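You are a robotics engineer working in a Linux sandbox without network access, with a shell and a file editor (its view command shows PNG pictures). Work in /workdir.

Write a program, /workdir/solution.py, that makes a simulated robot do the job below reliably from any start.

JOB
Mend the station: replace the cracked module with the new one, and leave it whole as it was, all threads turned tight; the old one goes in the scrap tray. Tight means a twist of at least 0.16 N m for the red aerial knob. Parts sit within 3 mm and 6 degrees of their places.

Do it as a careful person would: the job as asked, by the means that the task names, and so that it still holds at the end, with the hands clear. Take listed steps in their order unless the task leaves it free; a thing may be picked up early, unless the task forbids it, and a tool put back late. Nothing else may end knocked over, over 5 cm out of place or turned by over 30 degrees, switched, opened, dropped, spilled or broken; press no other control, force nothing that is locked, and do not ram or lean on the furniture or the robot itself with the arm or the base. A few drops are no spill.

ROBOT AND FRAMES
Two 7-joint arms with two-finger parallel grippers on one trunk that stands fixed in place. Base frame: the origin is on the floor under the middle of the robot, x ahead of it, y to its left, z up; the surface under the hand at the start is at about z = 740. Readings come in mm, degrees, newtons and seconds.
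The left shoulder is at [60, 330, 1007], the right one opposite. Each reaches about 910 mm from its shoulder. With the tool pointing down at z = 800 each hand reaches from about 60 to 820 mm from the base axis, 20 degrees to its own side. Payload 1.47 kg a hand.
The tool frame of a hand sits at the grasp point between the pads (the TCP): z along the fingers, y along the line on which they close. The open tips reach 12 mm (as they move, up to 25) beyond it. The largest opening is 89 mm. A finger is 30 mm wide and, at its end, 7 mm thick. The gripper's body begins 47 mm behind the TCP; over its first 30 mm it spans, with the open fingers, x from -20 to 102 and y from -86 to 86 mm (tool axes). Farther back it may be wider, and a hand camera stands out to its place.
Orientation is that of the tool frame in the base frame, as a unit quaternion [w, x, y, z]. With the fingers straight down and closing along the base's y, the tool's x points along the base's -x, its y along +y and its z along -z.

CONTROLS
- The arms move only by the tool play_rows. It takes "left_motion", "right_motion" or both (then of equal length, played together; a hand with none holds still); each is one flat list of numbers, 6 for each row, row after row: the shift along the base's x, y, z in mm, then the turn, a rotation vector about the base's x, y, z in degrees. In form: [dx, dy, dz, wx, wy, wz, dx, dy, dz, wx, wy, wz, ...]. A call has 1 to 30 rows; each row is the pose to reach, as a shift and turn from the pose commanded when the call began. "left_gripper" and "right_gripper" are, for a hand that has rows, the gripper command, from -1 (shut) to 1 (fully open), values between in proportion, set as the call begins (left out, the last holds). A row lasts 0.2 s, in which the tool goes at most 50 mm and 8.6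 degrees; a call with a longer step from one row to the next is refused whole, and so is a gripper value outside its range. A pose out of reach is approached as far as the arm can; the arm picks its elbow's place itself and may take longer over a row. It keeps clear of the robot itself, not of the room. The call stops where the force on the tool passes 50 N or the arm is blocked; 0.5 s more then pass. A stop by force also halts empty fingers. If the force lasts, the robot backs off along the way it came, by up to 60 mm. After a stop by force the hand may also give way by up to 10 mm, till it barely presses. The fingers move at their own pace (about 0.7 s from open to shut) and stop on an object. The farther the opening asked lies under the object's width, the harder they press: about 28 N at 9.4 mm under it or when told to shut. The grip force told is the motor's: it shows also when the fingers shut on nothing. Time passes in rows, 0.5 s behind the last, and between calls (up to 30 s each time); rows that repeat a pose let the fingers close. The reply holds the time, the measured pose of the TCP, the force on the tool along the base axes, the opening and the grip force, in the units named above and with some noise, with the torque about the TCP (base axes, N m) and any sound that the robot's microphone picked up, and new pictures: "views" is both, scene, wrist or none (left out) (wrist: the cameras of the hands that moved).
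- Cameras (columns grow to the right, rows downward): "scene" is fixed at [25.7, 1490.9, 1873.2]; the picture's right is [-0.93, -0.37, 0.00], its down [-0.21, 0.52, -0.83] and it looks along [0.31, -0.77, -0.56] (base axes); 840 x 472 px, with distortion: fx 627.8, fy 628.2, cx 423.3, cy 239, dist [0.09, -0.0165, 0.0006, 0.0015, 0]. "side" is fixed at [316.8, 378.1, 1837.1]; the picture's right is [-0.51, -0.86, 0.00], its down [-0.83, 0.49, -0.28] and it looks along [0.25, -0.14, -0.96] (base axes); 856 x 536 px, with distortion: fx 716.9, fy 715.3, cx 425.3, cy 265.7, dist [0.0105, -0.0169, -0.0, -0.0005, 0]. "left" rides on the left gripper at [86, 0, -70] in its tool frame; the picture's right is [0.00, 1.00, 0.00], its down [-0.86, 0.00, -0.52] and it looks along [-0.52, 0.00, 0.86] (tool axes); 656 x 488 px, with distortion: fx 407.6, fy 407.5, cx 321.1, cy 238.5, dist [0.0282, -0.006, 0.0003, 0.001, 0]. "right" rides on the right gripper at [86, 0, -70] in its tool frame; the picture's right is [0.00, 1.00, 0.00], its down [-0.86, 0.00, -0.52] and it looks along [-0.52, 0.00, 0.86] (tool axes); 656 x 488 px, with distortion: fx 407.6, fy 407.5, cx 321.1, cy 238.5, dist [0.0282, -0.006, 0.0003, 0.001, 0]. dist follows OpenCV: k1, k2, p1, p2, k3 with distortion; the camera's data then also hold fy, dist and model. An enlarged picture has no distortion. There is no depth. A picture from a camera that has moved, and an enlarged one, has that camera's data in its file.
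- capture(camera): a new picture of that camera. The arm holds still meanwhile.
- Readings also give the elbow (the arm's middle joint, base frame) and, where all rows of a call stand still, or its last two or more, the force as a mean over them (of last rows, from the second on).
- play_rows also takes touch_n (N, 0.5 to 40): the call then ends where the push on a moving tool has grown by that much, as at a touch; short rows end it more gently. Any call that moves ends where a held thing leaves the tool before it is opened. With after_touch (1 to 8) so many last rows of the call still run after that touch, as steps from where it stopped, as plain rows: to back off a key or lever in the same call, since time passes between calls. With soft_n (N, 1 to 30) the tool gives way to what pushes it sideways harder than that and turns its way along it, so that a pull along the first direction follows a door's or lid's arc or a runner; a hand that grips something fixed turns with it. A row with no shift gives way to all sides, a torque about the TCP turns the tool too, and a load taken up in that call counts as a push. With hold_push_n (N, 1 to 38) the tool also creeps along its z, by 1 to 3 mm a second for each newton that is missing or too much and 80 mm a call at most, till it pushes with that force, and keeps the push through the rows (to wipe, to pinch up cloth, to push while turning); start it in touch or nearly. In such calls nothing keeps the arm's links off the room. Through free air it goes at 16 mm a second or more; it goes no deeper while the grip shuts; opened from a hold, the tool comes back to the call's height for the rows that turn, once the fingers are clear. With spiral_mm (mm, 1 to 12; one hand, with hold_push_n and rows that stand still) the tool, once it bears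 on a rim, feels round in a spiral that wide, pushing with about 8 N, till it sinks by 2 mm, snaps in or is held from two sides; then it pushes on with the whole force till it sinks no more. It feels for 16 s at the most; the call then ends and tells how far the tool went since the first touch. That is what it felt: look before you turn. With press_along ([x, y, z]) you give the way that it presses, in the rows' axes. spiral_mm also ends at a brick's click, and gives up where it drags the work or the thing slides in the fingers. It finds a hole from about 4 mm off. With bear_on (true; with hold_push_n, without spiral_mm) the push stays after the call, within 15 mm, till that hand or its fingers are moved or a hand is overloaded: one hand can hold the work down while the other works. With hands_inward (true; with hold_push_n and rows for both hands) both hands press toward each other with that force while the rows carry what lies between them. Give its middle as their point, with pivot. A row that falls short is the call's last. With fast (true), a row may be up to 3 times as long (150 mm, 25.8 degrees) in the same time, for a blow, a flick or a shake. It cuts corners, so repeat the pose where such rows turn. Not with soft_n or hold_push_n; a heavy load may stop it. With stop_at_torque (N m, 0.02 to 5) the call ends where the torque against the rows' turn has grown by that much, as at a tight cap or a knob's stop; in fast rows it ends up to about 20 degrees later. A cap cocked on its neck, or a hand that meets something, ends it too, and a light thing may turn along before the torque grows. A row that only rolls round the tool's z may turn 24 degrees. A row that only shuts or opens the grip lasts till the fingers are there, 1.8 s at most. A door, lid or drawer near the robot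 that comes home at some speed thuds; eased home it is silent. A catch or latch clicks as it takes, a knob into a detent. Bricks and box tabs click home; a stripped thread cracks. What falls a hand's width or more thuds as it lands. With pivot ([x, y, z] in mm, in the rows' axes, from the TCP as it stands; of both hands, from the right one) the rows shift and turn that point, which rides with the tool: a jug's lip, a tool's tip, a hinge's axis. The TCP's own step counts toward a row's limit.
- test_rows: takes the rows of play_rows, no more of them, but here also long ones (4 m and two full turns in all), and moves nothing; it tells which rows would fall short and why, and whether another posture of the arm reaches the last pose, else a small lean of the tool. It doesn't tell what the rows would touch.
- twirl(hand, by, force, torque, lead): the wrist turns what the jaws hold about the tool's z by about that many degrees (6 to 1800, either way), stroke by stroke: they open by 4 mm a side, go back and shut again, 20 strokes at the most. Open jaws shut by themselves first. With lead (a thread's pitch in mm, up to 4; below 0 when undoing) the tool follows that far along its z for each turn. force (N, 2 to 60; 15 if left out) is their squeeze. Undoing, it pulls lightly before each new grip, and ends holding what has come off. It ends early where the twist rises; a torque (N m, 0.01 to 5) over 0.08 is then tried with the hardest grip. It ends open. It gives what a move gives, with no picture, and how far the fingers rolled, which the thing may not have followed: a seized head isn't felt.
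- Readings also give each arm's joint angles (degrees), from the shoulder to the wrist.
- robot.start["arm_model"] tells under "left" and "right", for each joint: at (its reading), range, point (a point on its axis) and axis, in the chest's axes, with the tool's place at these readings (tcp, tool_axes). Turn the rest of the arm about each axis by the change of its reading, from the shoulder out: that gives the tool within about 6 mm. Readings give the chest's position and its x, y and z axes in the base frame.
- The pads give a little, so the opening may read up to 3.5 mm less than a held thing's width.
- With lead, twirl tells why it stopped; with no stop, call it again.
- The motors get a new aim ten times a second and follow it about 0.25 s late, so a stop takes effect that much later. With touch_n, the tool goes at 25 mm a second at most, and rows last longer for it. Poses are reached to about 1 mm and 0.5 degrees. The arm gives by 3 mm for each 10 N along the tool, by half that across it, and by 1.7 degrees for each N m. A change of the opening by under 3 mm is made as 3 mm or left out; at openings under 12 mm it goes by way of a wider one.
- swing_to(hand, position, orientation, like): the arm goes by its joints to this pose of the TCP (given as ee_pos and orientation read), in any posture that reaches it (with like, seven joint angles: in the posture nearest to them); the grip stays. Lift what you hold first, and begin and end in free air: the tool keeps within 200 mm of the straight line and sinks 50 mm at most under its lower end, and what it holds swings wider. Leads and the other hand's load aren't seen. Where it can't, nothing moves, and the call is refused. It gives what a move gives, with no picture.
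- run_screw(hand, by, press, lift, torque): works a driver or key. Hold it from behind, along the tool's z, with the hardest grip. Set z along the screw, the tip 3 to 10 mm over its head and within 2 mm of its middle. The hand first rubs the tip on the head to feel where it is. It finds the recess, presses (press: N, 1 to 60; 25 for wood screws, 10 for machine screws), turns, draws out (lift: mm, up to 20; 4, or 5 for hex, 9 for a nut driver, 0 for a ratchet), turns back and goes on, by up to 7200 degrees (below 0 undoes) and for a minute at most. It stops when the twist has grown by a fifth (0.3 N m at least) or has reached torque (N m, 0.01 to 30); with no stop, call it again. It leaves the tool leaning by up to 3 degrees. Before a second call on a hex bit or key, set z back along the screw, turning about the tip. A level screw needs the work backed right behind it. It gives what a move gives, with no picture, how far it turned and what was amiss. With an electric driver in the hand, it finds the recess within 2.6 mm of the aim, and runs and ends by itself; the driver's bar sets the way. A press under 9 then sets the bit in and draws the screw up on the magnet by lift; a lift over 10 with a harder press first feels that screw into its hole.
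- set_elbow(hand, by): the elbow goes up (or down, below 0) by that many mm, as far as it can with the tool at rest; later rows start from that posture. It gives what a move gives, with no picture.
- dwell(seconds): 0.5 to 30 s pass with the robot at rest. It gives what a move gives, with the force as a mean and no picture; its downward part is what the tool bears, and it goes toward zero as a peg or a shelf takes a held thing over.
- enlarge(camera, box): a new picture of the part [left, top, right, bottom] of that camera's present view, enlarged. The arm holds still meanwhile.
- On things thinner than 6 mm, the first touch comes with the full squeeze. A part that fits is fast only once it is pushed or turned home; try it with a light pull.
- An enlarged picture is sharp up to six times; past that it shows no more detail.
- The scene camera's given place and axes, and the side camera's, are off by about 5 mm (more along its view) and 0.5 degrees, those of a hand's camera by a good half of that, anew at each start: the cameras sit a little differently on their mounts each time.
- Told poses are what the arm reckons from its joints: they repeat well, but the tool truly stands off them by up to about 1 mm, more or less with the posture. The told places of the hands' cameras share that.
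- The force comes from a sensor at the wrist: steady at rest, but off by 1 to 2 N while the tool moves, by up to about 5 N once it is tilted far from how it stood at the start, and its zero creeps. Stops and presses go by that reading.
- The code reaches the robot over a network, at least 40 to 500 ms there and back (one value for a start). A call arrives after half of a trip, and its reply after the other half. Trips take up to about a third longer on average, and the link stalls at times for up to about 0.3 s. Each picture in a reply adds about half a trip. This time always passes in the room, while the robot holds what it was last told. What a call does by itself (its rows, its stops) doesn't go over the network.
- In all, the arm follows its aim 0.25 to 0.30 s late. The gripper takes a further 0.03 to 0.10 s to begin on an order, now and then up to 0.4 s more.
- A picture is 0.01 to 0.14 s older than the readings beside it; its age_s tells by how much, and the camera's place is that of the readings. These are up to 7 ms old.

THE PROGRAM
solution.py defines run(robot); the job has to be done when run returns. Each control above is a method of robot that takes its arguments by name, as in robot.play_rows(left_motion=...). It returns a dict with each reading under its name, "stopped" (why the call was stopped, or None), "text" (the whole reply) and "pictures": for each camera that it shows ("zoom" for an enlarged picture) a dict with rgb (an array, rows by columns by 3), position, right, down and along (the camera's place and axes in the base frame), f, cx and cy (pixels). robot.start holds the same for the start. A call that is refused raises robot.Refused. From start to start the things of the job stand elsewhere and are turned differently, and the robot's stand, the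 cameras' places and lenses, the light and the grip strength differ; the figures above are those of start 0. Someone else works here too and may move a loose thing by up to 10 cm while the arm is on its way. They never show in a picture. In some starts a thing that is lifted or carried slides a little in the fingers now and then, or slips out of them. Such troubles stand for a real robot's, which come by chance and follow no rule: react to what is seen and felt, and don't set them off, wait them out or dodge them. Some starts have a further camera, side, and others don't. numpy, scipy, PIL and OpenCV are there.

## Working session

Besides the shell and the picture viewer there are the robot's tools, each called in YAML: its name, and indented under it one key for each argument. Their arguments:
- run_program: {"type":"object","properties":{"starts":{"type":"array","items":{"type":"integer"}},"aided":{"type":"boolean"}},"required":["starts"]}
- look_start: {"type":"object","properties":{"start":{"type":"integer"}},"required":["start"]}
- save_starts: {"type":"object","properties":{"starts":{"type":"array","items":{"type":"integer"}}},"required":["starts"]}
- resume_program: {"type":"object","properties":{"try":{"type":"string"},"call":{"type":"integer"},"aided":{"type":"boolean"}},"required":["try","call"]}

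Start 0 reads:
t: 0.0
left_ee_pos: [437.2, 473.4, 1182.7]
left_orientation: [0.0, 0.0, 1.0, 0.0]
left_wrist_force: [0.0, 0.0, 0.0]
left_ft_torque: [0.0, 0.0, 0.0]
left_width: 88.9
left_gripper_force: 0.1
left_joint angles: [-62.6, -13.0, 34.6, 92.1, 7.4, 98.6, 152.4]
left_elbow: [75.1, 294.9, 1301.8]
right_ee_pos: [318.8, -30.9, 1143.8]
right_orientation: [0.0, 0.0, 1.0, 0.0]
right_wrist_force: [0.0, 0.0, 0.0]
right_ft_torque: [0.0, 0.0, 0.0]
right_width: 88.9
right_gripper_force: 0.0
right_joint angles: [44.0, -14.2, 4.2, 102.6, 1.0, 91.5, -131.9]
right_elbow: [41.9, -342.1, 1303.9]
chest position: [0.0, -0.0, 1007.1]
chest axes: [[1.0, 0.0004, 0.0], [-0.0004, 1.0, 0.0], [0.0, 0.0, 1.0]]
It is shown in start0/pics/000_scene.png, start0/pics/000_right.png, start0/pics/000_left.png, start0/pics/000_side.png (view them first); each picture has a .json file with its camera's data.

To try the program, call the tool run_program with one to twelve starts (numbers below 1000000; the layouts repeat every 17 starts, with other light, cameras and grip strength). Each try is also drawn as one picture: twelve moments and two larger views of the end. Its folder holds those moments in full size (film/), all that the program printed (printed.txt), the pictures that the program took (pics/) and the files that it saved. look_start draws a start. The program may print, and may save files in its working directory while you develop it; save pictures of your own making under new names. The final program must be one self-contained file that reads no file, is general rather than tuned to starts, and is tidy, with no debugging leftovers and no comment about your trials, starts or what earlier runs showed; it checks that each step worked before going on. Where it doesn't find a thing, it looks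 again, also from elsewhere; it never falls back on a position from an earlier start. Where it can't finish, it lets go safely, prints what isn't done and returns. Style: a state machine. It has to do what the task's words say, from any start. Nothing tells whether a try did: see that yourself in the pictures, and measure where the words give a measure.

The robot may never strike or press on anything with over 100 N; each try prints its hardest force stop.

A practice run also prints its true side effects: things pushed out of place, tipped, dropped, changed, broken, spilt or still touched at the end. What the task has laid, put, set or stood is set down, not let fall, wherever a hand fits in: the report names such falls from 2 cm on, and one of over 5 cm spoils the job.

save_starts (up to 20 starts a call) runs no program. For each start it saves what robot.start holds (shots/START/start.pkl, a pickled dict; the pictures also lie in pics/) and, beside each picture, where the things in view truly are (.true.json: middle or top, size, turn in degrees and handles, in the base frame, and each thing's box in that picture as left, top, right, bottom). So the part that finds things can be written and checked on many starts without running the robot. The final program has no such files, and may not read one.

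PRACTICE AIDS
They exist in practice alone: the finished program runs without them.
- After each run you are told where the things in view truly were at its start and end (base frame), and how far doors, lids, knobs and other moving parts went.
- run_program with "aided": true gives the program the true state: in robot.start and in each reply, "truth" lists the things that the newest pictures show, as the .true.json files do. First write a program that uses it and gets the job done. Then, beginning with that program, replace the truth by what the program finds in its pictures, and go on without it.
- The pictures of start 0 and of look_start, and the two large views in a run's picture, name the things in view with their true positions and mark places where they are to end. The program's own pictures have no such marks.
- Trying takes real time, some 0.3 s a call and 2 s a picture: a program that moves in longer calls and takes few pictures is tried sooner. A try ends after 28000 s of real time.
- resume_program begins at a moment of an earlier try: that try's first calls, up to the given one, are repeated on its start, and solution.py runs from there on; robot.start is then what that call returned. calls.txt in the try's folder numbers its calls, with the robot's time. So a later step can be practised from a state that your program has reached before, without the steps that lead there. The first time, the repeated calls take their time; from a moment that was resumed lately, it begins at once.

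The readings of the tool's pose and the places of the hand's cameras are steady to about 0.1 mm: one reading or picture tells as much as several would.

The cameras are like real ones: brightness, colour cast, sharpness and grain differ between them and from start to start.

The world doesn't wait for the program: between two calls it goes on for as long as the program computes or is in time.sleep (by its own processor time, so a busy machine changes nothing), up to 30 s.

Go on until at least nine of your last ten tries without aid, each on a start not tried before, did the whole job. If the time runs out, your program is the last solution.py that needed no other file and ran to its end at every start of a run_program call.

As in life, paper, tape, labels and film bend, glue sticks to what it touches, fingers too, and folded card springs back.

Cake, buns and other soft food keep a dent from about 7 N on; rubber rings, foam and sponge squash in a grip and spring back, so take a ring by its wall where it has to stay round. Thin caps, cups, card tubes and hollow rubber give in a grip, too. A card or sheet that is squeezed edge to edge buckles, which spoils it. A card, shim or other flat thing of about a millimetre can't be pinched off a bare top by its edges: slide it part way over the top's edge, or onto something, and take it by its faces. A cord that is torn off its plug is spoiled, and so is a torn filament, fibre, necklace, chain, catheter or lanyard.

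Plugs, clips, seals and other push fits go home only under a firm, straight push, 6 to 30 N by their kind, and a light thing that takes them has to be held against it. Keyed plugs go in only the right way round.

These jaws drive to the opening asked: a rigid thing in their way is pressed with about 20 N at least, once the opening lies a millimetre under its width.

```bash
cd /workdir; ls -laR . | head -50; cat start0/pics/*.json; nproc; free -g; python3 -V; pip list 2>/dev/null
```

```text
.:
total 16
drwxr-xr-x  4 agent agent 4096 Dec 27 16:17 .
drwxr-xr-x 22 root  root  4096 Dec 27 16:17 ..
drwxr-xr-x  2 agent agent 4096 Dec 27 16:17 pics
drwxr-xr-x  3 agent agent 4096 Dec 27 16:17 start0

./pics:
total 8
drwxr-xr-x 2 agent agent 4096 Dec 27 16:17 .
drwxr-xr-x 4 agent agent 4096 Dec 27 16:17 ..

./start0:
total 12
drwxr-xr-x 3 agent agent 4096 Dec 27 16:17 .
drwxr-xr-x 4 agent agent 4096 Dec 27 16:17 ..
drwxr-xr-x 2 agent agent 4096 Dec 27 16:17 pics

./start0/pics:
total 2004
drwxr-xr-x 2 agent agent   4096 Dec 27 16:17 .
drwxr-xr-x 3 agent agent   4096 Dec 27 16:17 ..
-rw-r--r-- 1 agent agent    270 Jan  1  1970 000_left.json
-rw-r--r-- 1 agent agent 441261 Jan  1  1970 000_left.png
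-rw-r--r-- 1 agent agent    269 Jan  1  1970 000_right.json
-rw-r--r-- 1 agent agent 348343 Jan  1  1970 000_right.png
-rw-r--r-- 1 agent agent    272 Jan  1  1970 000_scene.json
-rw-r--r-- 1 agent agent 585066 Jan  1  1970 000_scene.png
-rw-r--r-- 1 agent agent    274 Jan  1  1970 000_side.json
-rw-r--r-- 1 agent agent 644722 Jan  1  1970 000_side.png
{"position": [352.0, 472.4, 1252.8], "right": [-0.0007, 1.0, -0.0001], "down": [0.8555, 0.0006, 0.5177], "along": [0.5177, 0.0003, -0.8555], "f": 407.6, "cx": 321.1, "cy": 238.5, "fy": 407.5, "dist": [0.0282, -0.006, 0.0003, 0.001, 0], "model": "radial", "age_s": 0.039}{"position": [232.7, -30.6, 1213.9], "right": [-0.0008, 1.0, -0.0007], "down": [0.856, 0.0011, 0.5171], "along": [0.5171, -0.0002, -0.856], "f": 407.6, "cx": 321.1, "cy": 238.5, "fy": 407.5, "dist": [0.0282, -0.006, 0.0003, 0.001, 0], "model": "radial", "age_s": 0.024}{"position": [25.7, 1490.9, 1873.2], "right": [-0.928, -0.3726, 0.0], "down": [-0.2078, 0.5174, -0.8301], "along": [0.3093, -0.7703, -0.5576], "f": 627.8, "cx": 423.3, "cy": 239.0, "fy": 628.2, "dist": [0.09, -0.0165, 0.0006, 0.0015, 0], "model": "radial", "age_s": 0.052}{"position": [316.8, 378.1, 1837.1], "right": [-0.5074, -0.8617, 0.0], "down": [-0.8261, 0.4864, -0.2847], "along": [0.2454, -0.1445, -0.9586], "f": 716.9, "cx": 425.3, "cy": 265.7, "fy": 715.3, "dist": [0.0105, -0.0169, -0.0, -0.0005, 0], "model": "radial", "age_s": 0.029}2
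               total        used        free      shared  buff/cache   available
Mem:               3           0           3           0           0           3
Swap:              0           0           0
Python 3.13.15
```

View /workdir/start0/pics/000_scene.png

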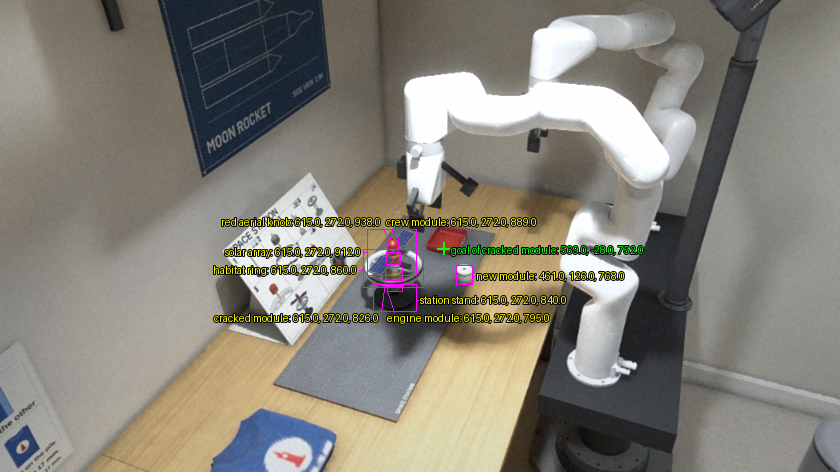

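View /workdir/start0/pics/000_right.png

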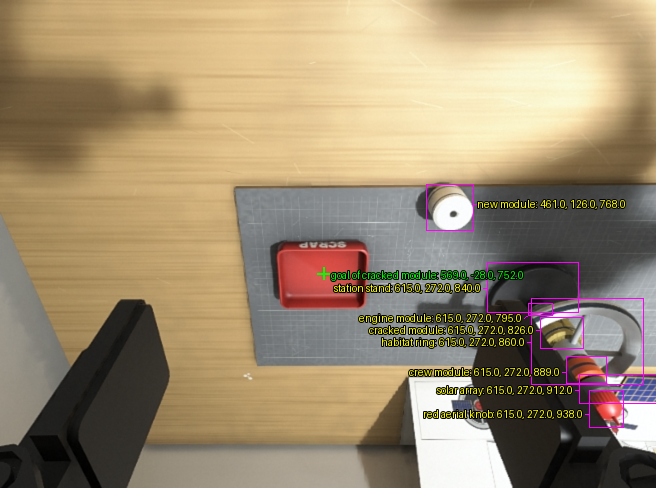

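View /workdir/start0/pics/000_left.png

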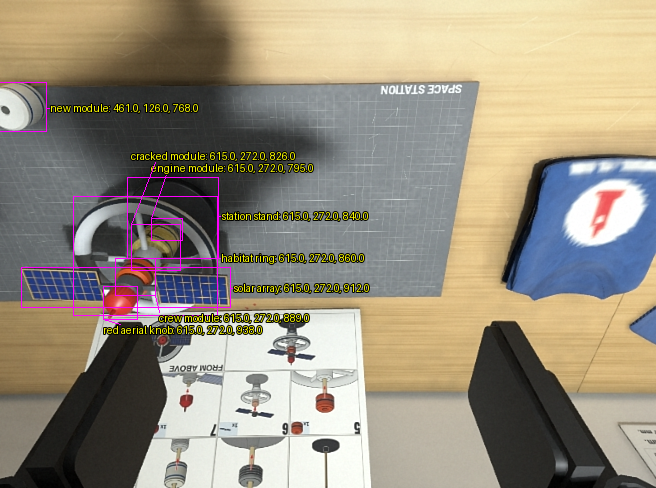

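View /workdir/start0/pics/000_side.png

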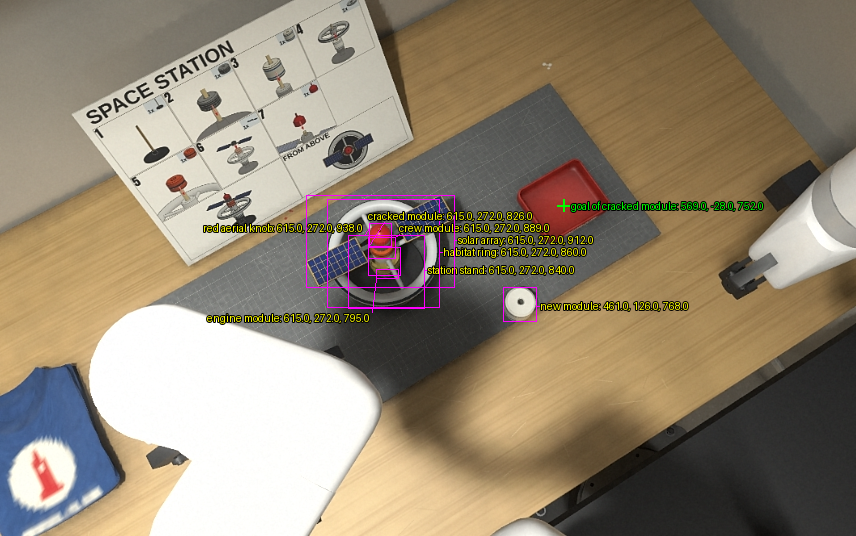

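save_starts:
  starts: [0,1,2,3,4,5,6,7,8,9,10,11,12,13,14,15,16]

```text
shots/0: start.pkl, pics/000_scene.true.json, pics/000_right.true.json, pics/000_left.true.json, pics/000_side.true.json
shots/1: start.pkl, pics/000_scene.true.json, pics/000_right.true.json, pics/000_left.true.json, pics/000_side.true.json
shots/2: start.pkl, pics/000_scene.true.json, pics/000_right.true.json, pics/000_left.true.json, pics/000_side.true.json
shots/3: start.pkl, pics/000_scene.true.json, pics/000_right.true.json, pics/000_left.true.json, pics/000_side.true.json
shots/4: start.pkl, pics/000_scene.true.json, pics/000_right.true.json, pics/000_left.true.json, pics/000_side.true.json
shots/5: start.pkl, pics/000_scene.true.json, pics/000_right.true.json, pics/000_left.true.json, pics/000_side.true.json
shots/6: start.pkl, pics/000_scene.true.json, pics/000_right.true.json, pics/000_left.true.json, pics/000_side.true.json
shots/7: start.pkl, pics/000_scene.true.json, pics/000_right.true.json, pics/000_left.true.json, pics/000_side.true.json
shots/8: start.pkl, pics/000_scene.true.json, pics/000_right.true.json, pics/000_left.true.json, pics/000_side.true.json
shots/9: start.pkl, pics/000_scene.true.json, pics/000_right.true.json, pics/000_left.true.json, pics/000_side.true.json
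shots/10: start.pkl, pics/000_scene.true.json, pics/000_right.true.json, pics/000_left.true.json, pics/000_side.true.json
shots/11: start.pkl, pics/000_scene.true.json, pics/000_right.true.json, pics/000_left.true.json, pics/000_side.true.json
shots/12: start.pkl, pics/000_scene.true.json, pics/000_right.true.json, pics/000_left.true.json, pics/000_side.true.json
shots/13: start.pkl, pics/000_scene.true.json, pics/000_right.true.json, pics/000_left.true.json, pics/000_side.true.json
shots/14: start.pkl, pics/000_scene.true.json, pics/000_right.true.json, pics/000_left.true.json, pics/000_side.true.json
shots/15: start.pkl, pics/000_scene.true.json, pics/000_right.true.json, pics/000_left.true.json, pics/000_side.true.json
shots/16: start.pkl, pics/000_scene.true.json, pics/000_right.true.json, pics/000_left.true.json, pics/000_side.true.json
```

```bash
cd /workdir; ls shots/0 shots/0/pics; cat shots/0/pics/000_side.true.json; echo; python3 -c "
import pickle
d=pickle.load(open('shots/0/start.pkl','rb'))
for k,v in d.items():
    if k=='pictures':
        for c,p in v.items(): print(c,{a:(b if a!='rgb' else b.shape) for a,b in p.items()})
    else: print(k,repr(v))
"
```

```text
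shots/0:
pics
start.pkl

shots/0/pics:
000_left.json
000_left.png
000_left.true.json
000_right.json
000_right.png
000_right.true.json
000_scene.json
000_scene.png
000_scene.true.json
000_side.json
000_side.png
000_side.true.json
{"time_s": 0.0, "things": [{"name": "station stand", "centre": [615.0, 272.0, 840.0], "size": [120.0, 120.0, 185.0], "yaw": -93.0, "tilt": 0, "foot_top_z": [748.0, 933.0], "box": [348, 235, 424, 308]}, {"name": "engine module", "centre": [615.0, 272.0, 795.0], "size": [40.0, 40.0, 22.0], "yaw": -93.0, "tilt": 0, "foot_top_z": [784.0, 806.0], "box": [376, 269, 398, 278]}, {"name": "new module", "centre": [461.0, 126.0, 768.0], "size": [46.0, 46.0, 40.0], "yaw": -102.0, "tilt": 0, "foot_top_z": [748.0, 788.0], "box": [503, 287, 536, 321]}, {"name": "habitat ring", "centre": [615.0, 272.0, 860.0], "size": [167.0, 167.0, 33.0], "yaw": -93.0, "tilt": 0, "foot_top_z": [843.0, 876.0], "box": [327, 199, 439, 307]}, {"name": "crew module", "centre": [615.0, 272.0, 889.0], "size": [36.0, 36.0, 26.0], "yaw": -93.0, "tilt": 0, "foot_top_z": [876.0, 902.0], "box": [368, 237, 395, 258]}, {"name": "solar array", "centre": [615.0, 272.0, 912.0], "size": [208.0, 40.0, 20.0], "yaw": -93.0, "tilt": 0, "foot_top_z": [902.0, 922.0], "box": [306, 195, 454, 287]}, {"name": "red aerial knob", "centre": [615.0, 272.0, 938.0], "size": [28.0, 28.0, 33.0], "yaw": -93.0, "tilt": 0, "foot_top_z": [922.0, 955.0], "box": [369, 223, 391, 246]}, {"name": "cracked module", "centre": [615.0, 272.0, 826.0], "size": [46.0, 46.0, 40.0], "yaw": -93.0, "tilt": 0, "foot_top_z": [806.0, 846.0], "box": [368, 247, 400, 275]}, {"name": "scrap tray", "top": [569.0, -28.0, 752.0], "size": [114.0, 94.0], "yaw": -89.0}]}
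stopped None
text 't: 0.0\nleft_ee_pos: [437.2, 473.4, 1182.7]\nleft_orientation: [0.0, 0.0, 1.0, 0.0]\nleft_wrist_force: [0.0, 0.0, 0.0]\nleft_ft_torque: [0.0, 0.0, 0.0]\nleft_width: 88.9\nleft_gripper_force: 0.1\nleft_joint angles: [-62.6, -13.0, 34.6, 92.1, 7.4, 98.6, 152.4]\nleft_elbow: [75.1, 294.9, 1301.8]\nright_ee_pos: [318.8, -30.9, 1143.8]\nright_orientation: [0.0, 0.0, 1.0, 0.0]\nright_wrist_force: [0.0, 0.0, 0.0]\nright_ft_torque: [0.0, 0.0, 0.0]\nright_width: 88.9\nright_gripper_force: 0.0\nright_joint angles: [44.0, -14.2, 4.2, 102.6, 1.0, 91.5, -131.9]\nright_elbow: [41.9, -342.1, 1303.9]\nchest position: [0.0, -0.0, 1007.1]\nchest axes: [[1.0, 0.0004, 0.0], [-0.0004, 1.0, 0.0], [0.0, 0.0, 1.0]]'
t 0.0
left_ee_pos [437.2, 473.4, 1182.7]
left_orientation [0.0, 0.0, 1.0, 0.0]
left_wrist_force [0.0, 0.0, 0.0]
left_ft_torque [0.0, 0.0, 0.0]
left_width 88.9
left_gripper_force 0.1
left_joint angles [-62.6, -13.0, 34.6, 92.1, 7.4, 98.6, 152.4]
left_elbow [75.1, 294.9, 1301.8]
right_ee_pos [318.8, -30.9, 1143.8]
right_orientation [0.0, 0.0, 1.0, 0.0]
right_wrist_force [0.0, 0.0, 0.0]
right_ft_torque [0.0, 0.0, 0.0]
right_width 88.9
right_gripper_force 0.0
right_joint angles [44.0, -14.2, 4.2, 102.6, 1.0, 91.5, -131.9]
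right_elbow [41.9, -342.1, 1303.9]
chest position [0.0, -0.0, 1007.1]
chest axes [[1.0, 0.0004, 0.0], [-0.0004, 1.0, 0.0], [0.0, 0.0, 1.0]]
scene {'position': array([  25.7, 1490.9, 1873.2]), 'right': array([-0.928 , -0.3726,  0.    ]), 'down': array([-0.2078,  0.5174, -0.8301]), 'along': array([ 0.3093, -0.7703, -0.5576]), 'f': 627.8, 'cx': 423.3, 'cy': 239.0, 'fy': 628.2, 'dist': array([ 0.09  , -0.0165,  0.0006,  0.0015,  0.    ]), 'model': 'radial', 'age_s': 0.052, 'rgb': (472, 840, 3)}
right {'position': array([ 232.7,  -30.6, 1213.9]), 'right': array([-8.e-04,  1.e+00, -7.e-04]), 'down': array([0.856 , 0.0011, 0.5171]), 'along': array([ 5.171e-01, -2.000e-04, -8.560e-01]), 'f': 407.6, 'cx': 321.1, 'cy': 238.5, 'fy': 407.5, 'dist': array([ 0.0282, -0.006 ,  0.0003,  0.001 ,  0.    ]), 'model': 'radial', 'age_s': 0.024, 'rgb': (488, 656, 3)}
left {'position': array([ 352. ,  472.4, 1252.8]), 'right': array([-7.e-04,  1.e+00, -1.e-04]), 'down': array([8.555e-01, 6.000e-04, 5.177e-01]), 'along': array([ 5.177e-01,  3.000e-04, -8.555e-01]), 'f': 407.6, 'cx': 321.1, 'cy': 238.5, 'fy': 407.5, 'dist': array([ 0.0282, -0.006 ,  0.0003,  0.001 ,  0.    ]), 'model': 'radial', 'age_s': 0.039, 'rgb': (488, 656, 3)}
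side {'position': array([ 316.8,  378.1, 1837.1]), 'right': array([-0.5074, -0.8617,  0.    ]), 'down': array([-0.8261,  0.4864, -0.2847]), 'along': array([ 0.2454, -0.1445, -0.9586]), 'f': 716.9, 'cx': 425.3, 'cy': 265.7, 'fy': 715.3, 'dist': array([ 0.0105, -0.0169, -0.    , -0.0005,  0.    ]), 'model': 'radial', 'age_s': 0.029, 'rgb': (536, 856, 3)}
arm_model {'left': {'at': [-62.58, -12.98, 34.57, 92.12, 7.41, 98.56, 152.41], 'range': [[-175.0, 175.0], [-116.0, 118.0], [-175.0, 175.0], [-3.0, 181.0], [-175.0, 175.0], [-95.0, 178.0], [-175.0, 175.0]], 'point': [[60.0, 330.0, 0.0], [60.0, 330.0, 0.0], [29.7, 271.6, 285.5], [75.5, 295.2, 295.2], [370.2, 438.0, 422.2], [370.2, 438.0, 422.2], [437.5, 473.2, 325.2]], 'axis': [[0.0, 0.0, -1.0], [-0.8877, 0.4604, 0.0], [0.1035, 0.1994, -0.9744], [-0.4764, 0.8699, 0.1275], [-0.8764, -0.4581, -0.1488], [-0.4632, 0.8862, -0.0001], [0.0, 0.0, 1.0]], 'slides': [False, False, False, False, False, False, False], 'tcp': [437.5, 473.2, 175.4], 'tool_axes': [[-1.0, -0.0002, 0.0], [-0.0002, 1.0, 0.0], [0.0, 0.0, -1.0]]}, 'right': {'at': [44.03, -14.18, 4.2, 102.63, 1.03, 91.55, -131.88], 'range': [[-175.0, 175.0], [-116.0, 118.0], [-175.0, 175.0], [-3.0, 181.0], [-175.0, 175.0], [-95.0, 178.0], [-175.0, 175.0]], 'point': [[60.0, -330.0, 0.0], [60.0, -330.0, 0.0], [8.4, -379.9, 284.1], [42.2, -341.8, 296.9], [268.3, -87.5, 383.4], [268.3, -87.5, 383.4], [319.0, -30.9, 286.4]], 'axis': [[0.0, 0.0, 1.0], [-0.695, 0.719, 0.0], [-0.1762, -0.1703, 0.9695], [-0.7442, 0.6677, -0.0179], [0.6672, 0.7444, 0.0265], [-0.7447, 0.6674, 0.0001], [-0.0005, -0.0003, -1.0]], 'slides': [False, False, False, False, False, False, False], 'tcp': [318.9, -31.0, 136.6], 'tool_axes': [[-1.0, -0.0002, 0.0005], [-0.0002, 1.0, -0.0003], [-0.0005, -0.0003, -1.0]]}}
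```

```bash
cd /workdir; cat > summ.py <<'E'
import json,pickle,sys,glob
for s in sorted([int(p.split('/')[1]) for p in glob.glob('shots/*')]):
    d=pickle.load(open(f'shots/{s}/start.pkl','rb'))
    T={}
    for f in glob.glob(f'shots/{s}/pics/*.true.json'):
        for t in json.load(open(f))['things']: T[t['name']]=t
    print('==',s,d['left_ee_pos'],d['right_ee_pos'],list(d['pictures']),d['chest position'], d['left_orientation'], d['right_orientation'])
    for n,t in sorted(T.items(),key=lambda kv:kv[1].get('foot_top_z',[0])[0]):
        print('   ',n,t.get('centre',t.get('top')),t['size'],t['yaw'],t.get('foot_top_z'), {k:v for k,v in t.items() if k not in('name','centre','top','size','yaw','foot_top_z','box','tilt')})
E
python3 summ.py
```

```text
== 0 [437.2, 473.4, 1182.7] [318.8, -30.9, 1143.8] ['scene', 'right', 'left', 'side'] [0.0, -0.0, 1007.1] [0.0, 0.0, 1.0, 0.0] [0.0, 0.0, 1.0, 0.0]
    scrap tray [569.0, -28.0, 752.0] [114.0, 94.0] -89.0 None {}
    station stand [615.0, 272.0, 840.0] [120.0, 120.0, 185.0] -93.0 [748.0, 933.0] {}
    new module [461.0, 126.0, 768.0] [46.0, 46.0, 40.0] -102.0 [748.0, 788.0] {}
    engine module [615.0, 272.0, 795.0] [40.0, 40.0, 22.0] -93.0 [784.0, 806.0] {}
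    cracked module [615.0, 272.0, 826.0] [46.0, 46.0, 40.0] -93.0 [806.0, 846.0] {}
    habitat ring [615.0, 272.0, 860.0] [167.0, 167.0, 33.0] -93.0 [843.0, 876.0] {}
    crew module [615.0, 272.0, 889.0] [36.0, 36.0, 26.0] -93.0 [876.0, 902.0] {}
    solar array [615.0, 272.0, 912.0] [208.0, 40.0, 20.0] -93.0 [902.0, 922.0] {}
    red aerial knob [615.0, 272.0, 938.0] [28.0, 28.0, 33.0] -93.0 [922.0, 955.0] {}
== 1 [376.7, 268.9, 1116.0] [384.1, -76.0, 1155.0] ['scene', 'right', 'left', 'side'] [-0.1, -0.1, 1006.9] [-0.001, -0.001, 1.0, 0.001] [0.0, 0.0, 1.0, 0.0]
    station stand [561.0, 235.0, 840.0] [120.0, 120.0, 185.0] -134.0 [748.0, 933.0] {}
    new module [567.0, -20.0, 768.0] [46.0, 46.0, 40.0] 91.0 [748.0, 788.0] {}
    scrap tray [566.0, -143.0, 761.0] [120.0, 100.0, 26.0] -91.0 [748.0, 774.0] {}
    engine module [561.0, 235.0, 795.0] [40.0, 40.0, 22.0] -134.0 [784.0, 806.0] {}
    cracked module [561.0, 235.0, 826.0] [46.0, 46.0, 40.0] -134.0 [806.0, 846.0] {}
    habitat ring [561.0, 235.0, 859.0] [167.0, 167.0, 33.0] -134.0 [843.0, 876.0] {}
    crew module [561.0, 235.0, 889.0] [36.0, 36.0, 26.0] -134.0 [876.0, 902.0] {}
    solar array [561.0, 235.0, 912.0] [208.0, 40.0, 20.0] -134.0 [902.0, 922.0] {}
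    red aerial knob [561.0, 235.0, 938.0] [28.0, 28.0, 33.0] -134.0 [922.0, 955.0] {}
== 2 [463.7, 468.3, 1109.4] [461.8, -29.5, 1135.8] ['scene', 'right', 'left', 'side'] [0.0, -0.0, 1007.1] [0.0, 0.001, 1.0, 0.0] [-0.001, 0.0, 1.0, -0.001]
    new module [379.0, 34.0, 760.0] [46.0, 46.0, 40.0] -33.0 [740.0, 780.0] {}
    station board [595.0, 279.0, 744.0] [800.0, 320.0, 8.0] -88.0 [740.0, 748.0] {}
    station stand [550.0, 320.0, 840.0] [120.0, 120.0, 185.0] -67.0 [748.0, 933.0] {}
    scrap tray [571.0, -12.0, 761.0] [120.0, 100.0, 26.0] -88.0 [748.0, 774.0] {}
    engine module [550.0, 320.0, 795.0] [40.0, 40.0, 22.0] -67.0 [784.0, 806.0] {}
    cracked module [550.0, 320.0, 826.0] [46.0, 46.0, 40.0] -67.0 [806.0, 846.0] {}
    habitat ring [550.0, 320.0, 859.0] [167.0, 167.0, 33.0] -67.0 [843.0, 876.0] {}
    crew module [550.0, 320.0, 889.0] [36.0, 36.0, 26.0] -67.0 [876.0, 902.0] {}
    solar array [550.0, 320.0, 912.0] [208.0, 40.0, 20.0] -67.0 [902.0, 922.0] {}
    red aerial knob [550.0, 320.0, 938.0] [28.0, 28.0, 33.0] -67.0 [922.0, 955.0] {}
== 3 [333.1, 205.6, 1161.7] [364.1, -145.6, 1199.7] ['scene', 'right', 'left', 'side'] [0.1, -0.0, 1006.9] [0.0, 0.0, 1.0, 0.0] [0.0, 0.001, 1.0, 0.0]
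    scrap tray [621.0, -122.0, 752.0] [114.0, 94.0] -87.0 None {}
    new module [477.0, -34.0, 765.0] [46.0, 46.0, 40.0] 28.0 [738.0, 792.0] {}
    station stand [606.0, 121.0, 840.0] [120.0, 120.0, 185.0] -67.0 [748.0, 933.0] {}
    engine module [606.0, 121.0, 795.0] [40.0, 40.0, 22.0] -67.0 [784.0, 806.0] {}
    cracked module [606.0, 121.0, 826.0] [46.0, 46.0, 40.0] -67.0 [806.0, 846.0] {}
    habitat ring [606.0, 121.0, 859.0] [167.0, 167.0, 33.0] -67.0 [843.0, 876.0] {}
    crew module [606.0, 121.0, 889.0] [36.0, 36.0, 26.0] -67.0 [876.0, 902.0] {}
    solar array [606.0, 121.0, 912.0] [208.0, 40.0, 20.0] -67.0 [902.0, 922.0] {}
    red aerial knob [606.0, 121.0, 938.0] [28.0, 28.0, 33.0] -67.0 [922.0, 955.0] {}
== 4 [356.9, 161.7, 1168.2] [361.0, -151.0, 1182.2] ['scene', 'right', 'left', 'side'] [0.1, -0.1, 1007.1] [0.0, 0.0, 1.0, 0.0] [0.0, -0.001, 1.0, 0.0]
    scrap tray [551.0, -171.0, 752.0] [114.0, 94.0] -90.0 None {}
    station stand [592.0, 94.0, 840.0] [120.0, 120.0, 185.0] -68.0 [748.0, 933.0] {}
    new module [527.0, -53.0, 768.0] [46.0, 46.0, 40.0] 99.0 [748.0, 788.0] {}
    engine module [592.0, 94.0, 795.0] [40.0, 40.0, 22.0] -68.0 [784.0, 806.0] {}
    cracked module [592.0, 94.0, 826.0] [46.0, 46.0, 40.0] -68.0 [806.0, 846.0] {}
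    habitat ring [592.0, 94.0, 860.0] [167.0, 167.0, 33.0] -68.0 [843.0, 876.0] {}
    crew module [592.0, 94.0, 889.0] [36.0, 36.0, 26.0] -68.0 [876.0, 902.0] {}
    solar array [592.0, 94.0, 912.0] [208.0, 40.0, 20.0] -68.0 [902.0, 922.0] {}
    red aerial knob [592.0, 94.0, 938.0] [28.0, 28.0, 33.0] -68.0 [922.0, 955.0] {}
== 5 [317.4, 229.5, 1187.2] [387.0, -62.1, 1190.7] ['scene', 'right', 'left', 'side'] [-0.0, 0.1, 1006.9] [0.0, -0.001, 1.0, 0.0] [0.0, 0.0, 1.0, 0.0]
    scrap tray [609.0, -111.0, 752.0] [114.0, 94.0] -92.0 None {}
    station stand [640.0, 268.0, 840.0] [120.0, 120.0, 185.0] -46.0 [748.0, 933.0] {}
    new module [504.0, 55.0, 768.0] [46.0, 46.0, 40.0] 141.0 [748.0, 788.0] {}
    engine module [640.0, 268.0, 795.0] [40.0, 40.0, 22.0] -46.0 [784.0, 806.0] {}
    cracked module [640.0, 268.0, 826.0] [46.0, 46.0, 40.0] -46.0 [806.0, 846.0] {}
    habitat ring [640.0, 268.0, 859.0] [167.0, 167.0, 33.0] -46.0 [843.0, 876.0] {}
    crew module [640.0, 268.0, 889.0] [36.0, 36.0, 26.0] -46.0 [876.0, 902.0] {}
    solar array [640.0, 268.0, 912.0] [208.0, 40.0, 20.0] -46.0 [902.0, 922.0] {}
    red aerial knob [640.0, 268.0, 938.0] [28.0, 28.0, 33.0] -46.0 [922.0, 955.0] {}
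== 6 [327.4, 214.6, 1145.8] [367.6, -136.3, 1158.4] ['scene', 'right', 'left', 'side'] [-0.1, -0.2, 1006.8] [0.001, 0.001, 1.0, 0.0] [0.0, 0.001, 1.0, -0.001]
    scrap tray [621.0, -181.0, 752.0] [114.0, 94.0] -88.0 None {}
    station stand [563.0, 133.0, 840.0] [120.0, 120.0, 185.0] -47.0 [748.0, 933.0] {}
    new module [608.0, -1.0, 768.0] [46.0, 46.0, 40.0] 78.0 [748.0, 788.0] {}
    engine module [563.0, 133.0, 795.0] [40.0, 40.0, 22.0] -47.0 [784.0, 806.0] {}
    cracked module [563.0, 133.0, 826.0] [46.0, 46.0, 40.0] -47.0 [806.0, 846.0] {}
    habitat ring [563.0, 133.0, 859.0] [167.0, 167.0, 33.0] -47.0 [843.0, 876.0] {}
    crew module [563.0, 133.0, 889.0] [36.0, 36.0, 26.0] -47.0 [876.0, 902.0] {}
    solar array [563.0, 133.0, 912.0] [208.0, 40.0, 20.0] -47.0 [902.0, 922.0] {}
    red aerial knob [563.0, 133.0, 938.0] [28.0, 28.0, 33.0] -47.0 [922.0, 955.0] {}
== 7 [347.9, 180.7, 1152.5] [367.4, -134.6, 1188.7] ['scene', 'right', 'left', 'side'] [-0.1, 0.0, 1007.1] [0.0, 0.0, 1.0, 0.0] [0.001, -0.001, 1.0, 0.0]
    scrap tray [716.0, -242.0, 752.0] [114.0, 94.0] -87.0 None {}
    station stand [705.0, 106.0, 840.0] [120.0, 120.0, 185.0] -106.0 [748.0, 933.0] {}
    new module [606.0, -136.0, 768.0] [46.0, 46.0, 40.0] -14.0 [748.0, 788.0] {}
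    engine module [705.0, 106.0, 795.0] [40.0, 40.0, 22.0] -106.0 [784.0, 806.0] {}
    cracked module [705.0, 106.0, 826.0] [46.0, 46.0, 40.0] -106.0 [806.0, 846.0] {}
    habitat ring [705.0, 106.0, 859.0] [167.0, 167.0, 33.0] -106.0 [843.0, 876.0] {}
    crew module [705.0, 106.0, 889.0] [36.0, 36.0, 26.0] -106.0 [876.0, 902.0] {}
    solar array [705.0, 106.0, 912.0] [208.0, 40.0, 20.0] -106.0 [902.0, 922.0] {}
    red aerial knob [705.0, 106.0, 938.0] [28.0, 28.0, 33.0] -106.0 [922.0, 955.0] {}
== 8 [299.6, 252.1, 1184.0] [320.3, -3.9, 1203.4] ['scene', 'right', 'left', 'side'] [0.3, -0.3, 1006.8] [0.0, 0.0, 1.0, 0.0] [0.001, 0.0, 1.0, -0.002]
    scrap tray [575.0, -46.0, 752.0] [114.0, 94.0] -88.0 None {}
    station stand [568.0, 275.0, 840.0] [120.0, 120.0, 185.0] -36.0 [748.0, 933.0] {}
    new module [550.0, 113.0, 768.0] [46.0, 46.0, 40.0] 134.0 [748.0, 788.0] {}
    engine module [568.0, 275.0, 795.0] [40.0, 40.0, 22.0] -36.0 [784.0, 806.0] {}
    cracked module [568.0, 275.0, 826.0] [46.0, 46.0, 40.0] -36.0 [806.0, 846.0] {}
    habitat ring [568.0, 275.0, 860.0] [167.0, 167.0, 33.0] -36.0 [843.0, 876.0] {}
    crew module [568.0, 275.0, 889.0] [36.0, 36.0, 26.0] -36.0 [876.0, 902.0] {}
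    solar array [568.0, 275.0, 912.0] [208.0, 40.0, 20.0] -36.0 [902.0, 922.0] {}
    red aerial knob [568.0, 275.0, 938.0] [28.0, 28.0, 33.0] -36.0 [922.0, 955.0] {}
== 9 [305.3, 245.4, 1172.7] [318.0, -37.2, 1180.4] ['scene', 'right', 'left', 'side'] [-0.1, 0.1, 1006.9] [-0.001, 0.001, 1.0, 0.001] [0.0, 0.0, 1.0, 0.0]
    scrap tray [634.0, -82.0, 752.0] [114.0, 94.0] -94.0 None {}
    new module [491.0, 62.0, 760.0] [46.0, 46.0, 40.0] 45.0 [740.0, 780.0] {}
    station stand [709.0, 210.0, 840.0] [120.0, 120.0, 185.0] -60.0 [748.0, 933.0] {}
    engine module [709.0, 210.0, 795.0] [40.0, 40.0, 22.0] -60.0 [784.0, 806.0] {}
    cracked module [709.0, 210.0, 826.0] [46.0, 46.0, 40.0] -60.0 [806.0, 846.0] {}
    habitat ring [709.0, 210.0, 860.0] [167.0, 167.0, 33.0] -60.0 [843.0, 876.0] {}
    crew module [709.0, 210.0, 889.0] [36.0, 36.0, 26.0] -60.0 [876.0, 902.0] {}
    solar array [709.0, 210.0, 912.0] [208.0, 40.0, 20.0] -60.0 [902.0, 922.0] {}
    red aerial knob [709.0, 210.0, 938.0] [28.0, 28.0, 33.0] -60.0 [922.0, 955.0] {}
== 10 [356.0, 163.2, 1163.9] [379.9, -92.4, 1094.3] ['scene', 'right', 'left', 'side'] [-0.0, -0.1, 1007.1] [0.0, 0.0, 1.0, 0.0] [0.0, 0.0, 1.0, 0.001]
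    new module [435.0, -146.0, 765.0] [46.0, 46.0, 40.0] 51.0 [738.0, 792.0] {}
    scrap tray [423.0, -11.0, 759.0] [120.0, 100.0, 26.0] 75.0 [740.0, 777.0] {}
    station stand [575.0, 126.0, 840.0] [120.0, 120.0, 185.0] -81.0 [748.0, 933.0] {}
    engine module [575.0, 126.0, 795.0] [40.0, 40.0, 22.0] -81.0 [784.0, 806.0] {}
    cracked module [575.0, 126.0, 826.0] [46.0, 46.0, 40.0] -81.0 [806.0, 846.0] {}
    habitat ring [575.0, 126.0, 860.0] [167.0, 167.0, 33.0] -81.0 [843.0, 876.0] {}
    crew module [575.0, 126.0, 889.0] [36.0, 36.0, 26.0] -81.0 [876.0, 902.0] {}
    solar array [575.0, 126.0, 912.0] [208.0, 40.0, 20.0] -81.0 [902.0, 922.0] {}
    red aerial knob [575.0, 126.0, 938.0] [28.0, 28.0, 33.0] -81.0 [922.0, 955.0] {}
== 11 [336.3, 201.0, 1133.7] [360.3, -153.4, 1116.7] ['scene', 'right', 'left', 'side'] [-0.0, 0.2, 1006.9] [0.001, -0.001, 1.0, 0.0] [0.0, -0.001, 1.0, 0.0]
    new module [469.0, -138.0, 764.0] [46.0, 46.0, 40.0] -69.0 [739.0, 790.0] {}
    station stand [610.0, 131.0, 840.0] [120.0, 120.0, 185.0] -125.0 [748.0, 933.0] {}
    scrap tray [604.0, -123.0, 761.0] [120.0, 100.0, 26.0] 120.0 [748.0, 774.0] {}
    engine module [610.0, 131.0, 795.0] [40.0, 40.0, 22.0] -125.0 [784.0, 806.0] {}
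    cracked module [610.0, 131.0, 826.0] [46.0, 46.0, 40.0] -125.0 [806.0, 846.0] {}
    habitat ring [610.0, 131.0, 859.0] [167.0, 167.0, 33.0] -125.0 [843.0, 876.0] {}
    crew module [610.0, 131.0, 889.0] [36.0, 36.0, 26.0] -125.0 [876.0, 902.0] {}
    solar array [610.0, 131.0, 912.0] [208.0, 40.0, 20.0] -125.0 [902.0, 922.0] {}
    red aerial knob [610.0, 131.0, 938.0] [28.0, 28.0, 33.0] -125.0 [922.0, 955.0] {}
== 12 [337.6, 199.3, 1176.2] [382.3, -85.3, 1167.9] ['scene', 'right', 'left', 'side'] [-0.0, 0.0, 1007.1] [0.0, -0.001, 1.0, 0.0] [0.0, 0.0, 1.0, 0.0]
    scrap tray [570.0, -149.0, 752.0] [114.0, 94.0] -90.0 None {}
    new module [434.0, 4.0, 766.0] [46.0, 46.0, 40.0] 178.0 [740.0, 792.0] {}
    station stand [588.0, 191.0, 840.0] [120.0, 120.0, 185.0] -106.0 [748.0, 933.0] {}
    engine module [588.0, 191.0, 795.0] [40.0, 40.0, 22.0] -106.0 [784.0, 806.0] {}
    cracked module [588.0, 191.0, 826.0] [46.0, 46.0, 40.0] -106.0 [806.0, 846.0] {}
    habitat ring [588.0, 191.0, 860.0] [167.0, 167.0, 33.0] -106.0 [843.0, 876.0] {}
    crew module [588.0, 191.0, 889.0] [36.0, 36.0, 26.0] -106.0 [876.0, 902.0] {}
    solar array [588.0, 191.0, 912.0] [208.0, 40.0, 20.0] -107.0 [902.0, 922.0] {}
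    red aerial knob [588.0, 191.0, 938.0] [28.0, 28.0, 33.0] -106.0 [922.0, 955.0] {}
== 13 [360.7, 151.8, 1094.3] [334.8, -202.6, 1195.0] ['scene', 'right', 'left', 'side'] [-0.0, 0.1, 1007.0] [0.001, 0.002, 1.0, 0.001] [0.0, 0.0, 1.0, 0.0]
    scrap tray [556.0, -178.0, 752.0] [114.0, 94.0] -94.0 None {}
    station board [609.0, 30.0, 744.0] [800.0, 320.0, 8.0] -90.0 [740.0, 748.0] {}
    station stand [595.0, -5.0, 840.0] [120.0, 120.0, 185.0] -142.0 [748.0, 933.0] {}
    new module [456.0, -96.0, 768.0] [46.0, 46.0, 40.0] 69.0 [748.0, 788.0] {}
    engine module [595.0, -5.0, 795.0] [40.0, 40.0, 22.0] -142.0 [784.0, 806.0] {}
    cracked module [595.0, -5.0, 826.0] [46.0, 46.0, 40.0] -142.0 [806.0, 846.0] {}
    habitat ring [595.0, -5.0, 860.0] [167.0, 167.0, 33.0] -142.0 [843.0, 876.0] {}
    crew module [595.0, -5.0, 889.0] [36.0, 36.0, 26.0] -142.0 [876.0, 902.0] {}
    solar array [595.0, -5.0, 912.0] [208.0, 40.0, 20.0] -142.0 [902.0, 922.0] {}
    red aerial knob [595.0, -5.0, 938.0] [28.0, 28.0, 33.0] -142.0 [922.0, 955.0] {}
== 14 [349.8, 176.1, 1096.0] [348.2, -177.7, 1134.5] ['scene', 'right', 'left', 'side'] [-0.0, 0.0, 1007.1] [0.0, -0.001, 1.0, 0.0] [0.0, -0.002, 1.0, 0.001]
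    scrap tray [625.0, -190.0, 752.0] [114.0, 94.0] -90.0 None {}
    new module [421.0, -22.0, 760.0] [46.0, 46.0, 40.0] -2.0 [740.0, 780.0] {}
    station stand [690.0, 64.0, 840.0] [120.0, 120.0, 185.0] -117.0 [748.0, 933.0] {}
    engine module [690.0, 64.0, 795.0] [40.0, 40.0, 22.0] -117.0 [784.0, 806.0] {}
    cracked module [690.0, 64.0, 826.0] [46.0, 46.0, 40.0] -117.0 [806.0, 846.0] {}
    habitat ring [690.0, 64.0, 860.0] [167.0, 167.0, 33.0] -117.0 [843.0, 876.0] {}
    crew module [690.0, 64.0, 889.0] [36.0, 36.0, 26.0] -117.0 [876.0, 902.0] {}
    solar array [690.0, 64.0, 912.0] [208.0, 40.0, 20.0] -117.0 [902.0, 922.0] {}
    red aerial knob [690.0, 64.0, 938.0] [28.0, 28.0, 33.0] -117.0 [922.0, 955.0] {}
== 15 [371.9, 122.8, 1163.7] [352.0, -172.4, 1163.4] ['scene', 'right', 'left', 'side'] [0.1, -0.0, 1007.0] [0.0, 0.0, 1.0, 0.0] [0.0, 0.0, 1.0, 0.0]
    station stand [606.0, 2.0, 840.0] [120.0, 120.0, 185.0] -87.0 [748.0, 933.0] {}
    new module [574.0, 147.0, 768.0] [46.0, 46.0, 40.0] 130.0 [748.0, 788.0] {}
    scrap tray [516.0, -177.0, 761.0] [120.0, 100.0, 26.0] 175.0 [748.0, 774.0] {}
    engine module [606.0, 2.0, 795.0] [40.0, 40.0, 22.0] -87.0 [784.0, 806.0] {}
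    cracked module [606.0, 2.0, 826.0] [46.0, 46.0, 40.0] -87.0 [806.0, 846.0] {}
    habitat ring [606.0, 2.0, 859.0] [167.0, 167.0, 33.0] -87.0 [843.0, 876.0] {}
    crew module [606.0, 2.0, 889.0] [36.0, 36.0, 26.0] -87.0 [876.0, 902.0] {}
    solar array [606.0, 2.0, 912.0] [208.0, 40.0, 20.0] -87.0 [902.0, 922.0] {}
    red aerial knob [606.0, 2.0, 938.0] [28.0, 28.0, 33.0] -87.0 [922.0, 955.0] {}
== 16 [343.7, 187.5, 1185.0] [381.7, -87.7, 1161.8] ['scene', 'right', 'left', 'side'] [0.2, 0.1, 1007.0] [0.0, 0.0, 1.0, 0.0] [0.0, 0.0, 1.0, 0.0]
    scrap tray [601.0, -159.0, 752.0] [114.0, 94.0] 0.0 None {}
    new module [486.0, -118.0, 765.0] [46.0, 46.0, 40.0] -30.0 [738.0, 792.0] {}
    station stand [661.0, 163.0, 840.0] [120.0, 120.0, 185.0] -74.0 [748.0, 933.0] {}
    engine module [661.0, 163.0, 795.0] [40.0, 40.0, 22.0] -74.0 [784.0, 806.0] {}
    cracked module [661.0, 163.0, 826.0] [46.0, 46.0, 40.0] -74.0 [806.0, 846.0] {}
    habitat ring [661.0, 163.0, 860.0] [167.0, 167.0, 33.0] -74.0 [843.0, 876.0] {}
    crew module [661.0, 163.0, 889.0] [36.0, 36.0, 26.0] -74.0 [876.0, 902.0] {}
    solar array [661.0, 163.0, 912.0] [208.0, 40.0, 20.0] -74.0 [902.0, 922.0] {}
    red aerial knob [661.0, 163.0, 938.0] [28.0, 28.0, 33.0] -74.0 [922.0, 955.0] {}
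```

```bash
cd /workdir; cat > mont.py <<'E'
import sys,cv2,numpy as np
def mont(files,cols,w=None,out='m.png',labels=None):
    ims=[cv2.imread(f) if isinstance(f,str) else f for f in files]
    w=w or ims[0].shape[1]
    ims=[cv2.resize(i,(w,int(i.shape[0]*w/i.shape[1])),interpolation=cv2.INTER_AREA if w<i.shape[1] else cv2.INTER_CUBIC) for i in ims]
    h=max(i.shape[0] for i in ims)
    rows=(len(ims)+cols-1)//cols
    M=np.zeros((rows*h,cols*w,3),np.uint8)
    for k,i in enumerate(ims):
        if labels is not None: 
            i=i.copy(); cv2.putText(i,str(labels[k]),(4,18),0,0.6,(0,255,255),2)
        M[k//cols*h:k//cols*h+i.shape[0],k%cols*w:k%cols*w+w]=i
    cv2.imwrite(out,M)
if __name__=='__main__':
    out,cols,w=sys.argv[1],int(sys.argv[2]),int(sys.argv[3])
    mont(sys.argv[4:],cols,w,out,labels=['/'.join(f.replace('/pics','').split('/')[-2:])[:-4] for f in sys.argv[4:]])
E
mkdir -p v; python3 mont.py v/side_a.png 3 640 $(for i in 0 1 2 3 4 5 6 7 8; do echo shots/$i/pics/000_side.png; done); python3 mont.py v/side_b.png 3 640 $(for i in 9 10 11 12 13 14 15 16; do echo shots/$i/pics/000_side.png; done); python3 mont.py v/scene_a.png 3 640 $(for i in 0 1 2 3 4 5 6 7 8; do echo shots/$i/pics/000_scene.png; done)
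```

```text
(no output)
```

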